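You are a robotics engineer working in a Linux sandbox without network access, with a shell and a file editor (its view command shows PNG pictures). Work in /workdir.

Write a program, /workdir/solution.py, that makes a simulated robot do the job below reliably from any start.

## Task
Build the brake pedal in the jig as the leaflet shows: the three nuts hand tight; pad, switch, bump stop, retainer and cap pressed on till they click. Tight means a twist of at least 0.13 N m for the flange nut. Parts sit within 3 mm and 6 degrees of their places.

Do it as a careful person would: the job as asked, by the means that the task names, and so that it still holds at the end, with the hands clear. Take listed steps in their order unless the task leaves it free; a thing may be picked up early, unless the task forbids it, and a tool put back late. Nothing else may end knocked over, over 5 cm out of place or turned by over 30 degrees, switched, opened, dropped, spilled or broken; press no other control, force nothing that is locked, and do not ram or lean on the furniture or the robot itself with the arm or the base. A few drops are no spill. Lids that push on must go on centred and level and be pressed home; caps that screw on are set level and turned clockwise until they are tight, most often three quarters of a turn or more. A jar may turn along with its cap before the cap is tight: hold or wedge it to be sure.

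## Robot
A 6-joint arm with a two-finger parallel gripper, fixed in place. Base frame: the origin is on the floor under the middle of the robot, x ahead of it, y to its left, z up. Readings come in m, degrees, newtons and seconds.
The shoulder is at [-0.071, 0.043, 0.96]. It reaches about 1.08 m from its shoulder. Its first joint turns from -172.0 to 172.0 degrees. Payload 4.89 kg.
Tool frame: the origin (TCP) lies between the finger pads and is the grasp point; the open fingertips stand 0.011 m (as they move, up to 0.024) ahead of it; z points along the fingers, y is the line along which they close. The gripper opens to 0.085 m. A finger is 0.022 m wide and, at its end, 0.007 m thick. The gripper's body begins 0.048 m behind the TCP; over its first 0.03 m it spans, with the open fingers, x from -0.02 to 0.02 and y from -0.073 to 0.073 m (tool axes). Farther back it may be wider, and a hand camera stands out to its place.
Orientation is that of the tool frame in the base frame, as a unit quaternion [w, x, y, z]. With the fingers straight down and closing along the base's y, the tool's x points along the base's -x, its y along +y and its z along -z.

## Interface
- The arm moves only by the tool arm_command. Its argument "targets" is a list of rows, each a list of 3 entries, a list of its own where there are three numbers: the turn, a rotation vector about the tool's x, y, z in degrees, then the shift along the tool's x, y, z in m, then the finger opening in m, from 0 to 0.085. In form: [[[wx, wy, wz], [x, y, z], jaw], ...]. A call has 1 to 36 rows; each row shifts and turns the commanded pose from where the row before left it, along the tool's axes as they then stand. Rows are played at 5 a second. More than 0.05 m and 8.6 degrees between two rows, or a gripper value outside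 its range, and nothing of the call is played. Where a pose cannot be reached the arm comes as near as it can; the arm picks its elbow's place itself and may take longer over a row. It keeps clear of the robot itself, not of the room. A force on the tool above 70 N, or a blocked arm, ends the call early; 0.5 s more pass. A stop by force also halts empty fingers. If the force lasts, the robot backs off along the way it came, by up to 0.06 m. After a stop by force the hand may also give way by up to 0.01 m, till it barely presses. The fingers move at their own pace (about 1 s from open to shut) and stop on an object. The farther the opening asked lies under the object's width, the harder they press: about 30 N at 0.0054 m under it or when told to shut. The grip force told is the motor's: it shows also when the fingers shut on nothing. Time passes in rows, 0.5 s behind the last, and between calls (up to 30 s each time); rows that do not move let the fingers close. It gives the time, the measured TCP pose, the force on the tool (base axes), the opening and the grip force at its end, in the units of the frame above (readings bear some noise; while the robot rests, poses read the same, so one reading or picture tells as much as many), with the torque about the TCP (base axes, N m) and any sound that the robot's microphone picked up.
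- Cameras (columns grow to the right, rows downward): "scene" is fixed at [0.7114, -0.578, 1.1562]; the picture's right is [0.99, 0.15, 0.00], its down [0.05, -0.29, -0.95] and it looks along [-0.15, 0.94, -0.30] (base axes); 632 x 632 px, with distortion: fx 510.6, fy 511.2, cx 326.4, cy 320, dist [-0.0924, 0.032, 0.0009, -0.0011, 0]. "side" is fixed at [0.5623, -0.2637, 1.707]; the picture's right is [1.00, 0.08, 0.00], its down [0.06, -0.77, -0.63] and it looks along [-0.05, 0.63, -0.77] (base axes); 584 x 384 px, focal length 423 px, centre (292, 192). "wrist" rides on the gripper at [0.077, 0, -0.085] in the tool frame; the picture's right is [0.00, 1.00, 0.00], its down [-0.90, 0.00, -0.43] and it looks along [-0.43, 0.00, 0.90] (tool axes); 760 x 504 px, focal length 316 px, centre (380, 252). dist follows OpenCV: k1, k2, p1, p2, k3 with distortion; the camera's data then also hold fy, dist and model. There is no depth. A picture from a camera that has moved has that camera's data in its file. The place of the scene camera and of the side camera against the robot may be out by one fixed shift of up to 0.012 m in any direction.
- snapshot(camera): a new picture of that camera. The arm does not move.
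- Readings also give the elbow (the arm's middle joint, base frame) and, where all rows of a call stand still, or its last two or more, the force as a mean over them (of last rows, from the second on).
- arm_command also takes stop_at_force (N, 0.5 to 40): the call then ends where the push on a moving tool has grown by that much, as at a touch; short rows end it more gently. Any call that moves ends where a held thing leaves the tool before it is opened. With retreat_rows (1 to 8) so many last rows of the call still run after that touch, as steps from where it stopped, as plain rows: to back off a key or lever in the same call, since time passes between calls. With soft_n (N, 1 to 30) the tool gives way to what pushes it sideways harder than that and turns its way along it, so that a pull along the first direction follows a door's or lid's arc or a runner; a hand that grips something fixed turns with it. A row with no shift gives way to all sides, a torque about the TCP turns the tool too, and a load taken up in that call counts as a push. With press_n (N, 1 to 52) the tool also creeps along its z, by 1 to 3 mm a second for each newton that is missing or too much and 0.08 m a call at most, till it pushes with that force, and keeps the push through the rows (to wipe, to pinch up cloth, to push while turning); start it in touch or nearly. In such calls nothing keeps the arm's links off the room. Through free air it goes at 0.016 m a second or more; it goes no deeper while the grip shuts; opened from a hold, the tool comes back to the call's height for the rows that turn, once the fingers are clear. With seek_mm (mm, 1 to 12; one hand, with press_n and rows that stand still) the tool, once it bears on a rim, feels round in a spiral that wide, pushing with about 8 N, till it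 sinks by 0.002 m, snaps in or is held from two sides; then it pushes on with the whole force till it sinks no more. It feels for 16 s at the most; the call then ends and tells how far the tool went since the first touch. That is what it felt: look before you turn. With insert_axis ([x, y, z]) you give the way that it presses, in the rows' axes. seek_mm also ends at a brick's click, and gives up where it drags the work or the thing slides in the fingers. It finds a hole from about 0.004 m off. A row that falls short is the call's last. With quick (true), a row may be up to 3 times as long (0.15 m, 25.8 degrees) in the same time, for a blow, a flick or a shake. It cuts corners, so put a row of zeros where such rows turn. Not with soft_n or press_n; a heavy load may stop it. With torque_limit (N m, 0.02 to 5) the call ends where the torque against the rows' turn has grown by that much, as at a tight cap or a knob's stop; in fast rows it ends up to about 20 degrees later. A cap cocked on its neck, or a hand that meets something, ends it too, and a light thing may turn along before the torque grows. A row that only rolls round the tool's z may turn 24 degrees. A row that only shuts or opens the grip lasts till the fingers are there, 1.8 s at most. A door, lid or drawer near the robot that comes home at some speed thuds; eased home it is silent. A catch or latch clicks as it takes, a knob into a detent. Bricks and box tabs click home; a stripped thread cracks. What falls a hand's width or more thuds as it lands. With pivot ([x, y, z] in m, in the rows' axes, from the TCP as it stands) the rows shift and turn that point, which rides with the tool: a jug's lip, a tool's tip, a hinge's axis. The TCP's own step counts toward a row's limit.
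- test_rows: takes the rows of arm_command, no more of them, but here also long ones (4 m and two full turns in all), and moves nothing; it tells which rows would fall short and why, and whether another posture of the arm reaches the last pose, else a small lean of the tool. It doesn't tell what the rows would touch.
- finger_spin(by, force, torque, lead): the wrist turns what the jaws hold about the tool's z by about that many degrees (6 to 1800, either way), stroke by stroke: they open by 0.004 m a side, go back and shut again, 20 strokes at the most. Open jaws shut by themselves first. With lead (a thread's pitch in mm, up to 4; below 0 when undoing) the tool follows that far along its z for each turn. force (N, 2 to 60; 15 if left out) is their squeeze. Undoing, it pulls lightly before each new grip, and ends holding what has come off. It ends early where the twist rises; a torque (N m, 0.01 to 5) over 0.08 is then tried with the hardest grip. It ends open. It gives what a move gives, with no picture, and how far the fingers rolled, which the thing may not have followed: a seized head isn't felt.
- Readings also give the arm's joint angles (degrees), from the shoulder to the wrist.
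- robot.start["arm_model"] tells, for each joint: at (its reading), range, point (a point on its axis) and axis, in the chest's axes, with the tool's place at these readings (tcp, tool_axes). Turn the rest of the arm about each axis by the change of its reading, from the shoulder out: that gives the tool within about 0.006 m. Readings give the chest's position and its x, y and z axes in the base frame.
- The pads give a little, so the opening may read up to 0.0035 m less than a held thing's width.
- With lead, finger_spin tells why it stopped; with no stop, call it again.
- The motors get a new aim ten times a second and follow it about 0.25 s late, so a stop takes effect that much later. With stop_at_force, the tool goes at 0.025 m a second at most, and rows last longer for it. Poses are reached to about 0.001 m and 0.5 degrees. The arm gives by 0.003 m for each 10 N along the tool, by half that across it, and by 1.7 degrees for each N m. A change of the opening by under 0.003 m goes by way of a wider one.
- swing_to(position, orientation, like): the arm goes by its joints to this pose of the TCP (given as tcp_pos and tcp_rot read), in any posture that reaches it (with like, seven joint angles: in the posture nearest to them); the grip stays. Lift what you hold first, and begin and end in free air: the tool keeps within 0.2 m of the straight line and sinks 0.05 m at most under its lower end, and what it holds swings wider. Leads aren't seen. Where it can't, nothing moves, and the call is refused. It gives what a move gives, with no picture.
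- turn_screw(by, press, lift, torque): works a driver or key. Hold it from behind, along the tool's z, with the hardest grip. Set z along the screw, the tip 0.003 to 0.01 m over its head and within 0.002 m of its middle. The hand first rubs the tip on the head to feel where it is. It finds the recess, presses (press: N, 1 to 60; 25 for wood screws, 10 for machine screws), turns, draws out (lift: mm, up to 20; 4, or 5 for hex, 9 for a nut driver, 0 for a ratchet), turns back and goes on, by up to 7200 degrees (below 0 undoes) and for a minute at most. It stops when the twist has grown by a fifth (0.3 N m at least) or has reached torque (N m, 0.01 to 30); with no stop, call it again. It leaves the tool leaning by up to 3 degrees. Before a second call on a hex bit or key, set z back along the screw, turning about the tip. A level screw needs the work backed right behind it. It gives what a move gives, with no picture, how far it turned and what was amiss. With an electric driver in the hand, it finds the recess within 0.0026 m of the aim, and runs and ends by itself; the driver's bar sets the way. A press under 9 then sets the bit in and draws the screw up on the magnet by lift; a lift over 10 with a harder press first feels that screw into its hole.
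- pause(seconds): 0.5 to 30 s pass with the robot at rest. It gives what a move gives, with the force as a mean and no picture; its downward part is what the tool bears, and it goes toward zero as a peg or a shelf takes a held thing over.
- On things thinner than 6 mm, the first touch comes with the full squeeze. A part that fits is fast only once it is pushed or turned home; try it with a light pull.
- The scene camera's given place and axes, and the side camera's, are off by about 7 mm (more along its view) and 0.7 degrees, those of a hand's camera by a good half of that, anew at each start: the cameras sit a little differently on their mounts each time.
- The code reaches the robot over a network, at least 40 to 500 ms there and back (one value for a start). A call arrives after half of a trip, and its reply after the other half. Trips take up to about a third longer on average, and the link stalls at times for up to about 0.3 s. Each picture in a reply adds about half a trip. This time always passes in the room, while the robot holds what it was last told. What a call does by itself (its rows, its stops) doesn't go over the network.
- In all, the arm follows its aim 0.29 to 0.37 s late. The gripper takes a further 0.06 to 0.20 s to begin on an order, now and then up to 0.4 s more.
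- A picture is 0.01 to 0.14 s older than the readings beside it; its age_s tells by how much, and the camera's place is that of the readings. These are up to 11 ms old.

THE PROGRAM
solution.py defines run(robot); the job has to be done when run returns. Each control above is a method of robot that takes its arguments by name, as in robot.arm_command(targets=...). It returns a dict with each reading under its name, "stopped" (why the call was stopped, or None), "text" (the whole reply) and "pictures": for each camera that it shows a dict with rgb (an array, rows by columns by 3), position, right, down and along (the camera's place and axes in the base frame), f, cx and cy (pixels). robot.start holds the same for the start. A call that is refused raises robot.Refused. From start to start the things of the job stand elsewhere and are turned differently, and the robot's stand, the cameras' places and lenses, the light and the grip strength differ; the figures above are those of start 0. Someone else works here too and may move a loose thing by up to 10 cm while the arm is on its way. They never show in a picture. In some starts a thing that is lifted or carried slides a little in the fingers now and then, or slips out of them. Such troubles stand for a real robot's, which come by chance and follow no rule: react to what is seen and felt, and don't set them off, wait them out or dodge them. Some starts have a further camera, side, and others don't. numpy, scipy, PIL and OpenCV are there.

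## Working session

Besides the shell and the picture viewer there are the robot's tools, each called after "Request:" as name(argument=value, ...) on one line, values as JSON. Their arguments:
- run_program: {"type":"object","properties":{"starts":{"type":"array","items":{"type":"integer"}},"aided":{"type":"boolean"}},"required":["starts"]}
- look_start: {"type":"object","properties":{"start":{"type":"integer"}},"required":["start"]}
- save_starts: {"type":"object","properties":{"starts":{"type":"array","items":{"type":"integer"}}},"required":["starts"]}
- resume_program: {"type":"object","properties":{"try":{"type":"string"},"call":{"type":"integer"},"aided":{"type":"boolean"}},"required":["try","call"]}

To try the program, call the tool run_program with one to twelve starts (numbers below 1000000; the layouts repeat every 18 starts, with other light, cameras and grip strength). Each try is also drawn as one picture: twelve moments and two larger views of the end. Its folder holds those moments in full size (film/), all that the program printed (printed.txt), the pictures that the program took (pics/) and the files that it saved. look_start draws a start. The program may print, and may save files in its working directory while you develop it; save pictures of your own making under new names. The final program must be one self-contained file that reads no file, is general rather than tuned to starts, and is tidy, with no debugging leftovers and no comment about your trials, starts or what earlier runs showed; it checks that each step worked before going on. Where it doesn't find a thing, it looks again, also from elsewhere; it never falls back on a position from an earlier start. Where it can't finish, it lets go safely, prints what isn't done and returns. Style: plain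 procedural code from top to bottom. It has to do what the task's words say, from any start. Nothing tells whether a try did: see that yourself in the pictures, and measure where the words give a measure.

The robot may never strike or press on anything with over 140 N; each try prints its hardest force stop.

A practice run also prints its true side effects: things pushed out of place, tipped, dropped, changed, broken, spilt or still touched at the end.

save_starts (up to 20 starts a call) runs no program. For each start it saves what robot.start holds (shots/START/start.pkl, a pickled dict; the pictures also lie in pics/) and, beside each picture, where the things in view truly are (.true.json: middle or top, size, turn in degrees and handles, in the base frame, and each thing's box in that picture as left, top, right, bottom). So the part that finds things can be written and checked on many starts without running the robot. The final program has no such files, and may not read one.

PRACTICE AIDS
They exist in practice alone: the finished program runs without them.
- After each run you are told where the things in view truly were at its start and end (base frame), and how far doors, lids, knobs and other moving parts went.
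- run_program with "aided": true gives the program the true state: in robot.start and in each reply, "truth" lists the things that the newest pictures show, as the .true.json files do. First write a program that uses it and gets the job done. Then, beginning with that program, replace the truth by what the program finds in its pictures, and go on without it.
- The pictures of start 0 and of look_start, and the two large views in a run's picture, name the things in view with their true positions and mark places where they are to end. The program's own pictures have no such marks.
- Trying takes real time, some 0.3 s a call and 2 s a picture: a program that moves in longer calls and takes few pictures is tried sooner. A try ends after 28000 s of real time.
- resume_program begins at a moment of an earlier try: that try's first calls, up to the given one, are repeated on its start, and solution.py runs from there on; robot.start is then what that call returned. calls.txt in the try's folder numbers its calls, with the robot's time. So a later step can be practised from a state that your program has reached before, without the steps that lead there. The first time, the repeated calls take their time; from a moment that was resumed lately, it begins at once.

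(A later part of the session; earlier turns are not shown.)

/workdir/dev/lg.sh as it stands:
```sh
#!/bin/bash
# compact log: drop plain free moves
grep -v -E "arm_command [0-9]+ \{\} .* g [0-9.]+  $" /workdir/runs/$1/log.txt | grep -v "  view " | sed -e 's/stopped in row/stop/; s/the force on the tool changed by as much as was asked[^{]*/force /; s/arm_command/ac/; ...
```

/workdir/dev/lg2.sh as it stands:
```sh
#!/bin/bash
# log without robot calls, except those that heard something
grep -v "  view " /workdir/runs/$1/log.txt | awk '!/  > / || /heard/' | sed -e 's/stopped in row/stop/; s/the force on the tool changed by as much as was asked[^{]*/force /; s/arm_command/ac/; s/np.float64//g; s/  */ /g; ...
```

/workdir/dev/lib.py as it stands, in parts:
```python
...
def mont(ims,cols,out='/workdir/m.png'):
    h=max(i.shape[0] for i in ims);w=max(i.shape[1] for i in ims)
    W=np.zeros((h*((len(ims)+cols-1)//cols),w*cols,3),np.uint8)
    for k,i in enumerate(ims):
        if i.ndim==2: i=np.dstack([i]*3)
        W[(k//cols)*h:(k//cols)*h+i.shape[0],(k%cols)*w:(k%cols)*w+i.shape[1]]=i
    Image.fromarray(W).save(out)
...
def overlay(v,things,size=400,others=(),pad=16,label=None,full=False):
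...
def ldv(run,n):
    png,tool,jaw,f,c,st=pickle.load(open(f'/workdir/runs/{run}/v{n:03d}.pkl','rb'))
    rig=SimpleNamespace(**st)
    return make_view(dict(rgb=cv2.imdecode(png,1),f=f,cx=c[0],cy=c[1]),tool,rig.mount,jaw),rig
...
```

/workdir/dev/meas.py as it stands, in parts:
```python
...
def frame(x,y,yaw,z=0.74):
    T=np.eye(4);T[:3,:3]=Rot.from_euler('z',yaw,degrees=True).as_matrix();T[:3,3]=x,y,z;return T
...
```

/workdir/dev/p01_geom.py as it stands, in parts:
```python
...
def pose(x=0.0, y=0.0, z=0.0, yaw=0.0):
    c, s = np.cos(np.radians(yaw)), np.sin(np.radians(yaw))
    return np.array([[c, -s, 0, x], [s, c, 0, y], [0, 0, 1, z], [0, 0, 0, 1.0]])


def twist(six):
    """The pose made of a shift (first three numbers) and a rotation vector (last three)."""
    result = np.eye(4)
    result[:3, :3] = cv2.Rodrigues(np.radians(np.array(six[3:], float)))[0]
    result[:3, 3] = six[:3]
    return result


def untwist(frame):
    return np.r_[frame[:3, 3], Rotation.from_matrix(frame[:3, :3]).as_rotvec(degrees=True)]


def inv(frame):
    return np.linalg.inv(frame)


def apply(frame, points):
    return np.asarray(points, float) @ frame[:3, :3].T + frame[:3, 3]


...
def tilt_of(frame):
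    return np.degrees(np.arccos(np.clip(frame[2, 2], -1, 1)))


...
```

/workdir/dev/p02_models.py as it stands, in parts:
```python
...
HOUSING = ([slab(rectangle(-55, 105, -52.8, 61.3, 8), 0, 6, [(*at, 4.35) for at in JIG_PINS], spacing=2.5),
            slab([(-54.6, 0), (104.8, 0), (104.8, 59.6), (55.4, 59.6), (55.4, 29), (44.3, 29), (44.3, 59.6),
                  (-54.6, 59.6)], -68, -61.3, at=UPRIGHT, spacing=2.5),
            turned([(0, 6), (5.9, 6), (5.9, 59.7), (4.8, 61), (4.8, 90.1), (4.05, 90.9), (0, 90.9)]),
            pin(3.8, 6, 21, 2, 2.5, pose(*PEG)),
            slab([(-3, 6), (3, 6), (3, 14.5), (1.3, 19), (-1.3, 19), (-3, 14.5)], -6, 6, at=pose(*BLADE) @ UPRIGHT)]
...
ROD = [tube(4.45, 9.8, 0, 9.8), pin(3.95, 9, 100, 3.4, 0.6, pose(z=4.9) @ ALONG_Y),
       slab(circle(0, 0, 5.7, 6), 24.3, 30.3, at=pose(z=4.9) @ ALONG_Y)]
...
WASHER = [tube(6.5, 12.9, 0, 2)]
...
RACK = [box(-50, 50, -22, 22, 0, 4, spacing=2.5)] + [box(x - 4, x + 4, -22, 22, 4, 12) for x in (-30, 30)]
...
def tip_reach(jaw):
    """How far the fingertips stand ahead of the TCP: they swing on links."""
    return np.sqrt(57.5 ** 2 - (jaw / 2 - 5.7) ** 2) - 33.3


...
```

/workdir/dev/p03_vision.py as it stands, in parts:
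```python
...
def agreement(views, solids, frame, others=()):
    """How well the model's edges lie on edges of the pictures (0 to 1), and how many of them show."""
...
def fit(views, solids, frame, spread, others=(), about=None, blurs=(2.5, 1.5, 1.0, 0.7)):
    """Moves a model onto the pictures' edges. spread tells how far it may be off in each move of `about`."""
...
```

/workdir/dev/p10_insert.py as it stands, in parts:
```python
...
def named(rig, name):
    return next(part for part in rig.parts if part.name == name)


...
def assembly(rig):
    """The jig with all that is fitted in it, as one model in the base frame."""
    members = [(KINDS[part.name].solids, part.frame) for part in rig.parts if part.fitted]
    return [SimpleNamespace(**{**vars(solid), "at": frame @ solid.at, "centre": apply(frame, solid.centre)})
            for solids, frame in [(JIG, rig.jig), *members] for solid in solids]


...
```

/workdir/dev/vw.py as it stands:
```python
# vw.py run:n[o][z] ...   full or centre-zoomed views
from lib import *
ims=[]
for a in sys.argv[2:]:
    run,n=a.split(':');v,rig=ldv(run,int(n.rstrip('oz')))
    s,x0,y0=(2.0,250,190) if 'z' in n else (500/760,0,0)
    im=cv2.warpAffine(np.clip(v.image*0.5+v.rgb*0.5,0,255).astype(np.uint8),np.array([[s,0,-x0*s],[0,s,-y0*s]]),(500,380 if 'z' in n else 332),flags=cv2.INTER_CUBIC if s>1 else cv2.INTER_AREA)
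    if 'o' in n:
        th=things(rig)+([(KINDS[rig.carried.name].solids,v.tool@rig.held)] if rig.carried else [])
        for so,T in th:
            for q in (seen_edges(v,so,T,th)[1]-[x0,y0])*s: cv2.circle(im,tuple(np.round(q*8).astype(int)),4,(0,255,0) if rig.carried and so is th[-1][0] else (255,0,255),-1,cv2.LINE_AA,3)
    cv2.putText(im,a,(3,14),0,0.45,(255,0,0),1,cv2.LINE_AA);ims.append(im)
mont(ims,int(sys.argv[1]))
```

View /workdir/m.png

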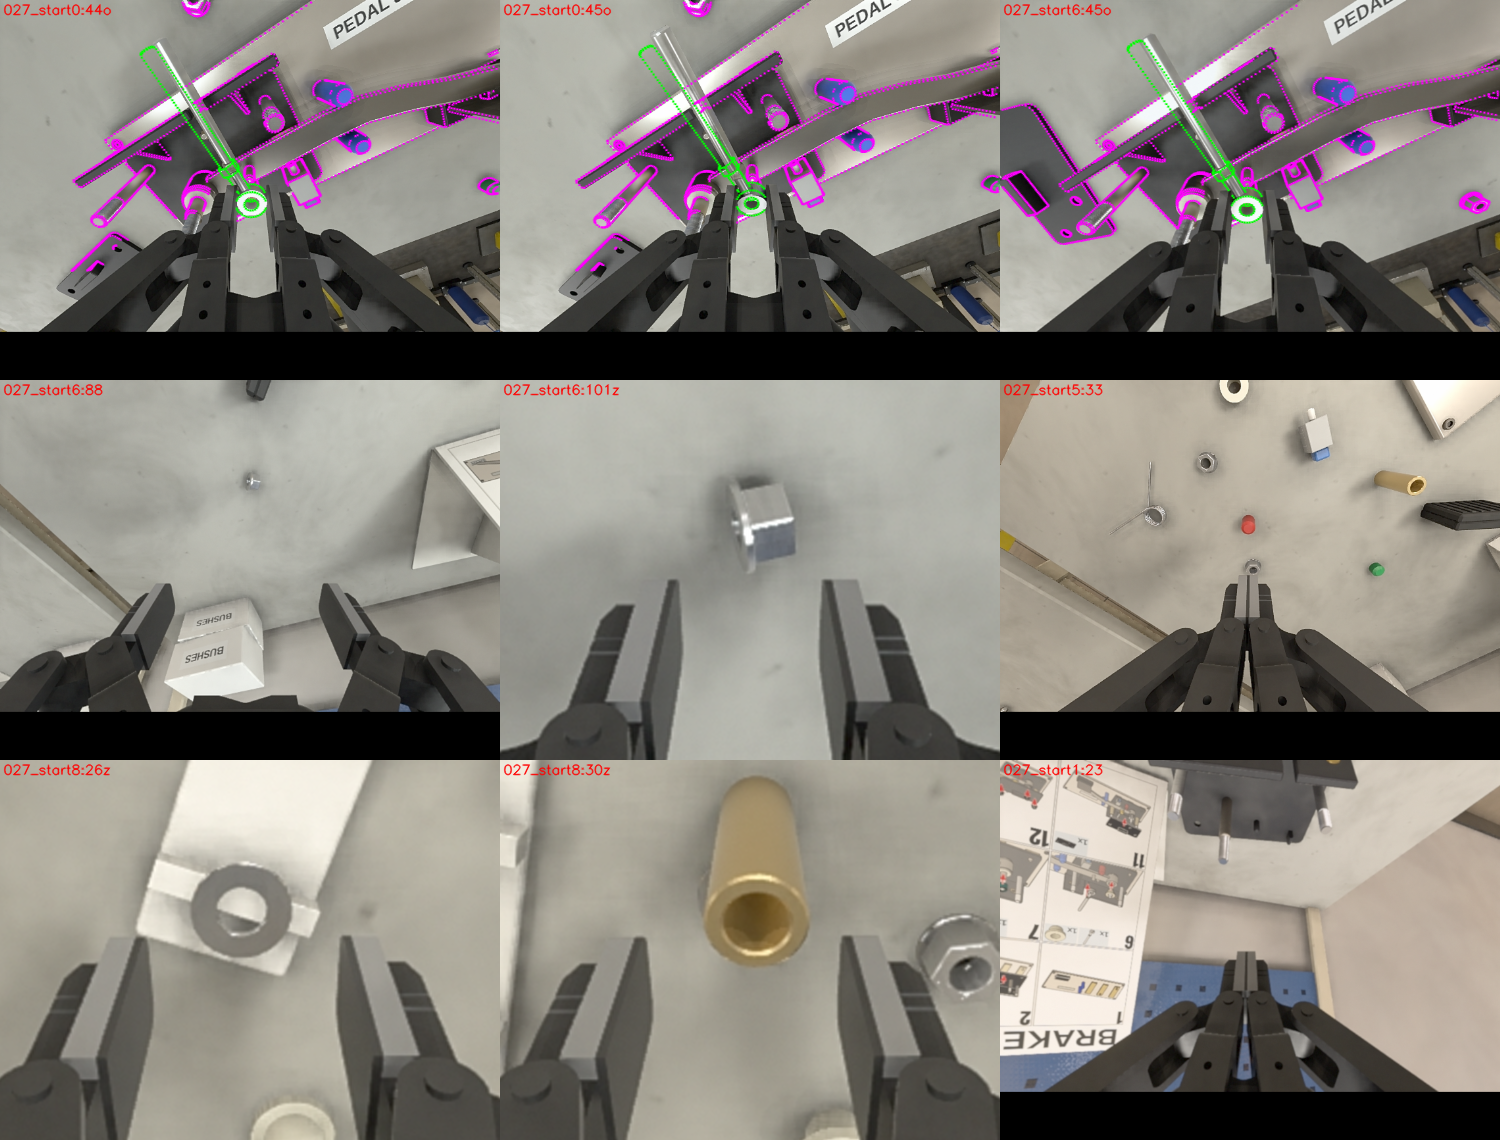

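```bash
cd /workdir/dev; export OMP_NUM_THREADS=1; cat > e7.py <<'E'
from lib import *
import itertools
for run in ('027_start0','027_start6','027_start9','027_start2','027_start7','027_start11'):
    L=open(f'../runs/{run}/log.txt').read();seg=L[L.index('STEP 7'):]
    ns=[int(x) for x in re.findall(r'view (\d+)\n[^\n]*held moved',seg)][:2]
    print(run,re.search(r"grip True.*",seg).group(0)[-12:],re.search(r"g (\d\d\.\d)",seg).group(1))
    for n in ns:
        v,rig=ldv(run,n)
        if rig.carried.name!='rod': continue
        built=[(assembly(rig),np.eye(4))];nom=v.tool@inv(rig.grip.tool)
        pads=v.tool@pose(z=tip_reach(rig.grip.width)-4);out=[]
        for p,y in itertools.product(range(-16,17,4),(-6,-3,0,3,6)):
            f=fit([v],ROD,pads@twist([0,0,0,0,p,y])@inv(pads)@nom,(1,0.3,0.6,1,4,3),(),pads,(2.5,1.5,0.8))
            out.append((agreement([v],ROD,f)[0],f))
        out.sort(key=lambda e:-e[0])
        for s,f in out[:1]: print('  ',n,round(s,2),'in pads',untwist(inv(pads)@f@inv(nom)@pads),'in rod',untwist(inv(nom)@f))
E
python e7.py
```

```text
027_start0 in': 8} 60.0 30.0
   44 0.53 in pads [ 0.54  0.34  0.28  0.18 -2.46  3.76] in rod [ 0.42  0.11 -0.28 -2.04  1.38 -3.76]
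   45 0.51 in pads [0.44 0.44 0.23 0.43 7.43 7.79] in rod [ 0.96  0.78 -0.19  6.65 -3.35 -7.79]
027_start6 in': 8} 60.0 20.7
   45 0.63 in pads [ 0.62  0.11  0.33 -0.84 -1.16  3.17] in rod [ 0.42  0.34 -0.33 -1.43 -0.14 -3.17]
   46 0.5 in pads [ 0.21  0.19  0.17  0.08 10.3   8.29] in rod [ 0.82  0.91 -0.09  8.96 -5.08 -8.29]
027_start9 in': 8} 60.0 36.4
   44 0.47 in pads [ -0.83   0.21   0.07   0.45 -10.84   8.72] in rod [-0.85 -1.65  0.03 -9.16  5.81 -8.72]
   45 0.45 in pads [ 0.26 -0.03  0.32  0.21 -6.26  6.88] in rod [-0.25 -0.25 -0.29 -5.32  3.31 -6.88]
027_start2 in': 8} 60.0 35.5
   49 0.62 in pads [ 1.43  0.04 -0.2  -0.14 -0.17  2.73] in rod [ 0.75  1.19  0.2  -0.22 -0.04 -2.73]
   50 0.56 in pads [ 1.12  0.01 -0.01 -0.22 11.07  1.26] in rod [ 1.12  1.86  0.12  9.48 -5.72 -1.26]
027_start7 in': 8} 60.0 40.4
   44 0.62 in pads [ 0.3   0.21  0.33 -0.45  0.32 -1.49] in rod [ 0.22  0.19 -0.35  0.18 -0.32  1.54]
027_start11 in': 8} 60.0 40.0
   52 0.68 in pads [ 1.28 -0.05  0.05 -0.16 -1.09  2.75] in rod [ 0.56  1.04 -0.05 -1.03  0.41 -2.75]
   53 0.47 in pads [ 0.77 -0.04  0.26 -0.11 12.29  8.78] in rod [ 1.02  1.65 -0.14 10.59 -6.24 -8.78]
```

```bash
cd /workdir/dev; cat > stats.py <<'E'
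import re,glob,sys,collections
H=collections.defaultdict(list);P=collections.defaultdict(list);G=collections.defaultdict(list)
for d in sorted(sum((glob.glob(f'/workdir/runs/{a}_*') for a in sys.argv[2:]),[])):
    st=d.split('start')[1];k=None;first=True
    for l in open(d+'/log.txt'):
        m=re.search(r'STEP (\d+) (.*)',l)
        if m: k=(int(m[1]),m[2]);first=True;G[k].append(0)
        m=re.search(r'held moved \[(.*)\] \(([\d.]+)',l)
        if m and first:
            x=[float(a) for a in m[1].split()];first=False
            H[k].append(f'{st}:{float(m[2]):.2f}'.replace('0.','.')+(f'({x[0]:.1f},{x[2]:.1f},{x[4]:.0f},{x[5]:.0f})' if max(abs(x[0]),abs(x[2]))>1 or abs(x[4])>2 else ''))
        if re.search(r'  gate .*True',l): G[k][-1]+=1
        m=re.search(r'IN PLACE .*\[(.*)\] \(([\d.]+), (\d+)\)',l)
        if m:
            x=[float(a) for a in m[1].split()]
            P[k].append(f'{float(m[2]):.2f}'.replace('0.','.')+(f'[{st}:{x[0]:.1f},{x[1]:.1f},{x[2]:.1f}]' if max(map(abs,x[:3]))>1.3 else ''))
for k in sorted(G):
    print(k[0],k[1],'| H',' '.join(H[k]) if 'h' in sys.argv[1] else '','| P',' '.join(P[k]) if 'p' in sys.argv[1] else '','| miss',*G[k])
E
python stats.py hp 027; ./lg2.sh 027_start11 130 | awk '/STEP 0/,/FEED F/' | head -16;  ./lg2.sh 027_start2 130 | awk '/STEP 0/,/STEP 1/' | tail -13; ./lg2.sh 027_start5 130 | awk '/STEP 2/,/FEED F/' | tail -6
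```

```text
0 housing | H 0:.71 11:.35 17:.70 2:.73 5:.72 6:.66 7:.65 8:.64 9:.70 | P .75 .74 .74 .73 .75 .71 .72 .73 .75 | miss 0 0 28 0 0 0 1 0 0 0
1 washer | H 0:.65 11:.61 2:.71 5:.67 6:.60 7:.65 9:.74 | P .89 .86 .87 .89 .85 .87 .88 | miss 0 0 0 2 0 0 0 0 1
2 lower bush | H 0:.68 11:.63 2:.67 5:.69 6:.66 7:.66 9:.67 | P .70 .75 .75 .75 .71 .71 .73 | miss 0 0 0 0 1 0 1
3 bump stop | H 0:.81 11:.70 2:.75 6:.75 7:.76 9:.75 | P .91 .96 .95 .93 .94 .96 | miss 0 0 0 0 0 0 0
4 switch | H 0:.68 11:.65 2:.68 6:.67 7:.63 9:.67 | P .75 .68 .69 .69 .72 .75 | miss 0 2 0 1 2 0
5 arm | H 0:.69 11:.71 2:.69 6:.67 7:.68 9:.69 | P .73 .71 .58[2:1.3,2.5,-0.6] .61[6:0.4,2.5,-0.6] .65 .71 | miss 0 0 0 0 0 0
6 upper bush | H 0:.76 11:.72 2:.77 6:.79 7:.74 9:.78 | P .80 .79 .73[2:0.3,-0.1,1.4] .79 .85 .79 | miss 2 0 1 0 0 0
7 rod | H 0:.36(1.1,0.3,-0,-1) 11:.37 2:.37 6:.39 7:.60 9:.31 | P .62 .59 .62 | miss 1 0 0 2 0 0
8 sleeve | H 2:.61 6:.63 7:.67 | P .66 .77 .77 | miss 0 2 0
9 retainer | H 2:.60 6:.68 7:.70 | P .76 .68 .78 | miss 0 2 0
10 spacer | H 2:.71 6:.73 7:.72 | P .82 .81 .80 | miss 0 0 0
11 spacer | H 2:.82 6:.71 7:.68 | P .77 .77 .81 | miss 0 0 0
12 spring | H 2:.55 6:.57 7:.62 | P .70[2:-1.3,-0.5,0.1] .70 .70 | miss 0 0 0
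13 washer | H 2:.64 6:.69 | P .79 .68 | miss 0 0 0
14 cover | H 2:.72 6:.71 | P .68 .65 | miss 0 0
15 nut | H 2:.64 6:.63 | P .41 .41 | miss 0 0
16 nut | H 2:.57 6:.62 | P .41 .44 | miss 0 1
17 nut | H 2:.61 | P .38 | miss 0 0
18 pad | H 2:.65 | P .72 | miss 0
19 cap | H 2:.58 | P .79 | miss 0
[46 384s] === STEP 0 housing
[46 384s] part at [-202.98 169.02 -22. 0. -0. -145.67]
[46 387s] grip True {'width': 6.7, 'lean': 0, 'rank': 0, 'opening': 18.7, 'margin': 8} -0.0
[52 396s] held 6.8
[54 398s] placing 8.52 [-0. 0. 0. 0. 0. 0.]
[56 404s] held moved [ 0.05 0.11 0.64 0.84 0.21 -0.2 ] (0.3478546430579288, 593)
[56 404s] goal moved [ 0.28 -0.79 -0.03 0. 0. 0.1 ]
[60 407s] gate 11 [-0.13 0.2 12.11 -0.02] True
[62 408s] gate 11 [-0.01 -0.03 11.73 -0.01] True
[63 421s] seek [ 1.28 -0.25 13.92 0.95]
[67 425s] gate 11 [ 0.91 -0.17 13.12 0.24] True
[72 429s] gate 11 [ 0.29 -0.13 12.53 -0.01] True
[81 437s] gate 11 [ 0.09 -0.43 14.33 -0.01] True
[82 449s] seek [ 0.79 0.46 13.16 0.47]
[83 450s] gate 11 [ 0.64 0.34 12.25 0.46] True
[89 455s] gate 11 [ 0.04 -0.02 12.15 0.09] True
[58 413s] held moved [ 0.26 0.11 -0.32 0.58 -0.03 0.11] (0.7317408985760497, 594)
[58 413s] goal moved [ 0.18 -0.3 -0.01 0. 0. 0.05]
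[65 419s] gate 11 [-0.51 -0.22 5.85 0.02] False
[66 420s] fed [-0.19 0.18 2.85 0.02] [ 1.6 -1.6 -5. ]
[66 420s] FEED FAILED
[68 422s] placing 8.5 [-0. 0. 0. 0. 0. 0.]
[70 425s] held moved [-0.02 0.01 -0.06 0.04 0.02 -0.05] (0.7306648847638556, 593)
[70 425s] goal moved [ 0.02 -0.23 -0.02 0. 0. 0.07]
[72 428s] gate 11 [ 0.38 -0.3 5.06 0.05] False
[73 429s] fed [ 0.24 -0.1 0.46 0.05] [ 0.2 -1.5 -3.2]
[77 433s] IN PLACE housing [ 0.1 0.22 -0.13 0.27 -0.1 -0.1 ] (0.7259736343899641, 804) 0.72
[77 433s] CHECKPOINT done0 call 77 clock 192.8
[77 433s] === STEP 1 washer
[114 552s] held moved [ 0.02 -0.35 -0.15 0.13 0.18 -1.54] (0.6851536012158984, 141)
[114 553s] goal moved [ 0.41 0.02 -0.03 0.01 0.01 -0.04]
[116 555s] gate 83 [-0.24 -1.04 77.79 -0.09] False
[124 567s] gate 53.5 [-0.06 -0.08 49.59 -0.12] False
[125 571s] fed [ 0.07 0.01 18.69 -0.2 ] [ 0.5 -0.4 0.3]
[125 571s] FEED FAILED
```

```bash
cd /workdir/dev; export OMP_NUM_THREADS=1; ./lg.sh 027_start5 170 | awk '/STEP 2/,/FEED F/' | tail -6;  ./lg.sh 027_start2 190 | awk '/STEP 0/,/FEED F/' | tail -6; ./lg.sh 027_start11 190 | awk '/STEP 0/,/placing/' | tail -4; awk '/STEP 0/,/STEP 1/' ../runs/027_start11/log.txt | grep -E "  view|held moved" | cut -c1-100; for s in 2 6; do grep -B1 "IN PLACE arm" ../runs/027_start$s/log.txt | head -1; done; grep -A1 "held 17\|held 18" ../runs/027_start5/log.txt | head -3
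```

```text
[117 557s]   > ac 9 {'stop_at_force': 5.0} p [531.8 552.7 859.5] F [-0.1, 0.1, -0.1] T [-0.03, 0.0, 0.01] w 17.5 g 32.8  
[124 567s]   > ac 8 {'stop_at_force': 5.0} p [531.5 553.5 851.5] F [0.9, -2.0, 0.5] T [-0.04, -0.01, -0.03] w 17.5 g 33.5  
[124 567s]   gate 53.5 [-0.06 -0.08 49.59 -0.12] False
[125 571s]   > ac 17 {'stop_at_force': 5.0} p [531.7 553.4 820.6] F [0.5, -0.4, 0.3] T [-0.02, -0.02, -0.01] w 17.5 g 32.8 stop 15: force 
[125 571s]   fed [ 0.07  0.01 18.69 -0.2 ] [ 0.5 -0.4  0.3]
[125 571s] FEED FAILED
[58 413s]   goal moved [ 0.18 -0.3  -0.01  0.    0.    0.05]
[65 419s]   > ac 7 {'stop_at_force': 5.0} p [487.8 614.6 821.8] F [1.4, 0.1, -3.3] T [0.12, -0.2, 0.01] w 6.8 g 35.9  
[65 419s]   gate 11 [-0.51 -0.22  5.85  0.02] False
[66 420s]   > ac 10 {'stop_at_force': 5.0} p [488.2 615.2 818.6] F [1.6, -1.6, -5.0] T [0.04, -0.2, 0.05] w 6.8 g 36.1 stop 6: force 
[66 420s]   fed [-0.19  0.18  2.85  0.02] [ 1.6 -1.6 -5. ]
[66 420s] FEED FAILED
[50 395s]   > ac 27 {'stop_at_force': 6.0} p [326.9 826.  794.2] F [-0.3, -0.6, -0.9] T [-0.01, 0.01, -0.02] w 19.0 g 0.0  
[52 396s]   > ac 1 {} p [327.9 826.2 794.4] F [-0.7, -0.5, 2.6] T [-0.11, -0.02, -0.01] w 6.8 g 39.9  {'mean force': [0.09, -0.25, 0.22]}
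[52 396s] held 6.8
[54 398s] placing 8.52 [-0.  0.  0.  0.  0.  0.]
[49 392s]   view 22
[56 403s]   view 23
[56 404s]   held moved [ 0.05  0.11  0.64  0.84  0.21 -0.2 ] (0.3478546430579288, 593)
[100 469s]   view 24
[100 469s]   held moved [ 0.08 -0.08  0.49  0.81 -0.31  0.01] (0.37164821897591965, 615)
[155 551s]   view 25
[155 551s]   held moved [ 0.33 -0.14  0.55  0.42 -0.13  0.02] (0.4166958146797683, 686)
[222 623s]   view 26
[235 634s]   view 27
[235 634s]   held moved [-0.04 -0.36 -0.83 -0.39  0.17  0.19] (0.2558948262387746, 709)
[243 640s]   view 28
[250 640s]   view 44
[242 639s]   view 40
[109 546s] held 17.5
[110 547s]   > arm_command 2 {} p [712.4 624.5 790.9] F [-0.3, -0.6, 0.2] T [0.02, 0.01, -0.01] w 17.5 g 32.7  
```

```bash
cd /workdir/dev; export OMP_NUM_THREADS=1; cat > e7.py <<'E'
from lib import *
import itertools
for run,ns in (('027_start11',(23,24,25,27)),):
    for n in ns:
        v,rig=ldv(run,n);nom=v.tool@inv(rig.grip.tool)
        pads=v.tool@pose(z=tip_reach(rig.grip.width)-10);out=[]
        for p,z in itertools.product((-4,0,4),(-4,0,4,8)):
            f=fit([v],HOUSING,pads@twist([0,0,z,0,p,0])@inv(pads)@nom,(3,0.3,3,1,4,2),(),pads,(4,2.5,1.5,0.8))
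            out.append((agreement([v],HOUSING,f)[0],f))
        out.sort(key=lambda e:-e[0])
        for s,f in out[:1]: print('  ',n,round(s,2),'in pads',untwist(inv(pads)@f@inv(nom)@pads))
E
python e7.py; python vw.py 3 027_start11:23o 027_start11:27o 027_start2:44o; awk '/STEP 2/,/STEP 3/' ../runs/027_start5/log.txt | grep -E "  view|fed|gate"
```

```text
   23 0.69 in pads [ 0.47 -0.09 11.85  0.08  0.59 -0.12]
   24 0.71 in pads [ 0.49 -0.19 12.31  0.87  0.28 -0.1 ]
   25 0.7 in pads [ 0.72 -0.21 12.58  1.04  0.3  -0.07]
   27 0.27 in pads [ 0.05 -0.49  7.6   1.89  1.19 -0.17]
[106 543s]   view 28
[114 552s]   view 29
[116 555s]   gate 83 [-0.24 -1.04 77.79 -0.09] False
[124 567s]   gate 53.5 [-0.06 -0.08 49.59 -0.12] False
[125 571s]   fed [ 0.07  0.01 18.69 -0.2 ] [ 0.5 -0.4  0.3]
[129 578s]   view 30
[132 582s]   gate 83 [ 0.16 -0.25 78.9   0.23] False
[138 588s]   gate 53.5 [ 0.2  -0.01 47.92 -0.01] False
[141 595s]   fed [-0.22  0.15  8.31  0.03] [ 0.9 -2.7  0.5]
[145 599s]   view 31
```

View /workdir/m.png

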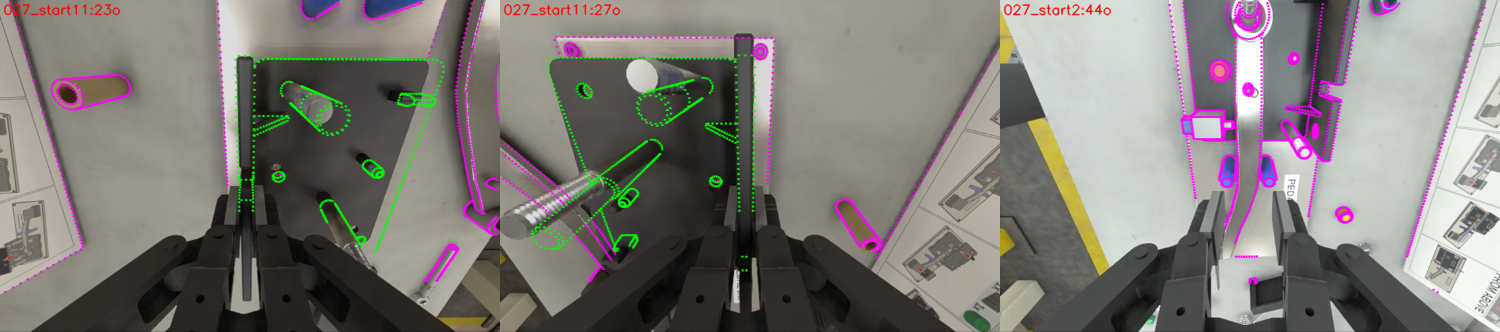

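```bash
cd /workdir/dev; export OMP_NUM_THREADS=1; ./lg.sh 027_start17 150 | awk '/STEP 1 /,/Traceback/' | grep -E "part at|grip|MISS|stop_at" | head -12;  ./lg.sh 027_start7 150 | awk '/STEP 13 /,/Traceback/' | grep -E "part at|grip|MISS|stop_at" | head -5; python - <<'E'
import json,glob
for s in range(18):
    for f in sorted(glob.glob(f'/workdir/shots/{s}/pics/*.true.json'))[:3]:
        d=json.load(open(f));d=d if isinstance(d,list) else d.get('things',d)
        w=[(t['tilt'],t['foot_top_z']) for t in d if 'washer' in t['name'] and t['foot_top_z']!=[0.752,0.754]]
        o=[(t['name'],t['tilt']) for t in d if 'washer' not in t['name'] and t['tilt'] not in (0,1,179,180)]
        if w or o: print(s,w,o);break
E
cat > e8.py <<'E'
from lib import *
ims=[]
for s in (7,8,17):
    rig=SimpleNamespace(**pickle.load(open(f'../runs/027_start{s}/cp_prepared.pkl','rb'))[0])
    rack=named(rig,'rack').frame
    for p in rig.parts:
        if p.name=='washer': print(s,apply(inv(rack),p.frame[:3,3]),(inv(rack)@p.frame)[:3,2],tilt_of(p.frame))
    for n in (19,20,21):
        v=ldv(f'027_start{s}',n)[0];im=overlay(v,[(RACK,rack)]+[(WASHER,p.frame) for p in rig.parts if p.name=='washer'],420);ims.append(im)
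mont(ims,3)
E
python e8.py
```

```text
[64 448s] part at [ 351.9  -152.37  -13.19   46.4     0.07 -173.74]
[64 448s] grip True {'width': 25.8, 'lean': 0, 'rank': 1, 'opening': 37.8, 'margin': 1.5} -0.0
[70 453s]   > ac 11 {'stop_at_force': 6.0} p [523.3 133.5 771. ] F [1.1, 0.4, 0.7] T [0.02, -0.01, -0.03] w 37.7 g 0.1  
[72 454s]   > ac 2 {'stop_at_force': 3.0} p [524.8 132.4 770.9] F [-0.2, 0.1, 0.3] T [0.01, -0.04, -0.01] w 37.7 g 0.1 stop 2: force 
[75 456s] MISSED 38.1
[75 456s] part at [ 398.2  -154.34  -18.      0.     -0.   -179.82]
[75 457s] grip True {'width': 25.8, 'lean': 0, 'rank': 1, 'opening': 37.8, 'margin': 3} -0.0
[81 461s]   > ac 11 {'stop_at_force': 6.0} p [563.3  90.5 769.4] F [0.3, -0.5, -0.6] T [-0.01, 0.02, -0.02] w 38.1 g 0.0  
[83 462s]   > ac 2 {'stop_at_force': 3.0} p [562.7  92.6 766.9] F [0.3, -0.9, 0.0] T [-0.01, 0.03, -0.02] w 38.1 g 0.1 stop 2: force 
[86 464s] MISSED 38.0
[365 788s] part at [ 412.57 -162.56  -11.46   49.61    0.03 -172.96]
[365 788s] grip True {'width': 25.8, 'lean': 0, 'rank': 1, 'opening': 37.8, 'margin': 5} -0.0
[374 795s]   > ac 11 {'stop_at_force': 6.0} p [590.6 259.7 774.5] F [0.7, 0.8, -0.2] T [0.0, 0.02, 0.0] w 37.8 g 0.1  
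[376 796s]   > ac 2 {'stop_at_force': 3.0} p [592.  258.5 770.5] F [-0.6, -0.1, 0.9] T [0.01, 0.0, 0.01] w 37.8 g 0.0 stop 2: force 
[379 798s] MISSED 38.1
7 [(32, [0.744, 0.76])] []
8 [(32, [0.744, 0.76])] []
12 [(32, [0.744, 0.76])] []
17 [(29, [0.744, 0.759]), (0, [0.744, 0.746])] []
7 [27.86 -5.91 12.  ] [ 0. -0.  1.] 0.0005296824362079673
7 [-24.16   8.15  10.54] [ 0.53 -0.    0.85] 32.00908559325325
8 [-31.61  -2.39  11.27] [-0.12 -0.    0.99] 7.115268168272058
8 [22.2   4.49  9.82] [-0.53 -0.    0.85] 32.212146729461175
17 [-10.87  -2.39   4.  ] [0. 0. 1.] 0.0004878784151332741
17 [35.42 -4.51  8.81] [0.5  0.   0.87] 29.905764213824376
```

View /workdir/m.png

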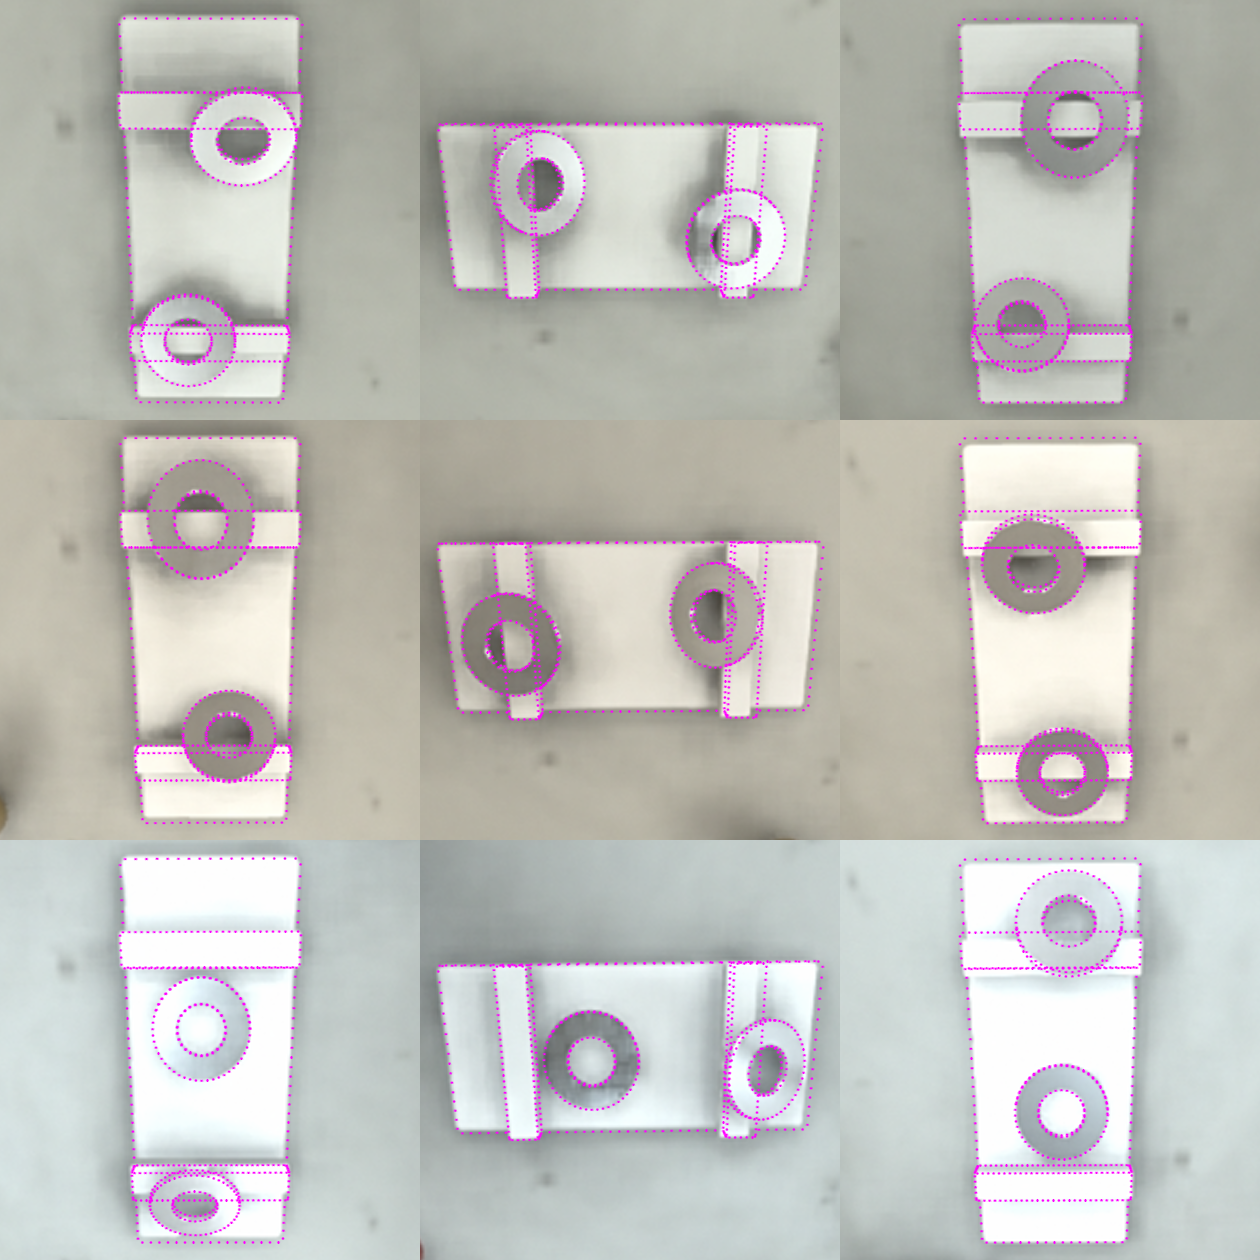

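```bash
cd /workdir/dev; ls; wc -l p*.py t_*.py
```

```text
ba.py
build.py
c1.py
c2.py
c3.py
c4.py
c5.py
c6.py
c7.py
c8.py
c9.py
d1.py
d2.py
d3.py
d4.py
dims.py
e1.py
e2.py
e3.py
e4.py
e5.py
e6.py
e7.py
e8.py
fd.py
geo.py
lg.sh
lg2.sh
lib.py
meas.py
mot0.py
p00_head.py
p01_geom.py
p02_models.py
p03_vision.py
p04_motion.py
p05_find.py
p06_parts.py
p07_room.py
p08_handle.py
p09_survey.py
p10_insert.py
p11_build.py
show.py
stats.py
sv.py
t_a.py
t_b.py
t_c.py
t_d.py
t_dev.py
t_first.py
t_survey.py
vw.py
zoom.py
   13 p00_head.py
  207 p01_geom.py
   92 p02_models.py
  181 p03_vision.py
  150 p04_motion.py
   77 p05_find.py
  157 p06_parts.py
   92 p07_room.py
  146 p08_handle.py
   92 p09_survey.py
  158 p10_insert.py
  187 p11_build.py
   22 t_a.py
   20 t_b.py
   17 t_c.py
   18 t_d.py
   36 t_dev.py
   10 t_first.py
   16 t_survey.py
 1691 total
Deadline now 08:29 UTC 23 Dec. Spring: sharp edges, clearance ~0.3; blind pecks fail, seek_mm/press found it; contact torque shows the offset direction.
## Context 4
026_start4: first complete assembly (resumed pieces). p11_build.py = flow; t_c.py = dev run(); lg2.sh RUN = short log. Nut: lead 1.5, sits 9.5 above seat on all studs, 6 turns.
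```

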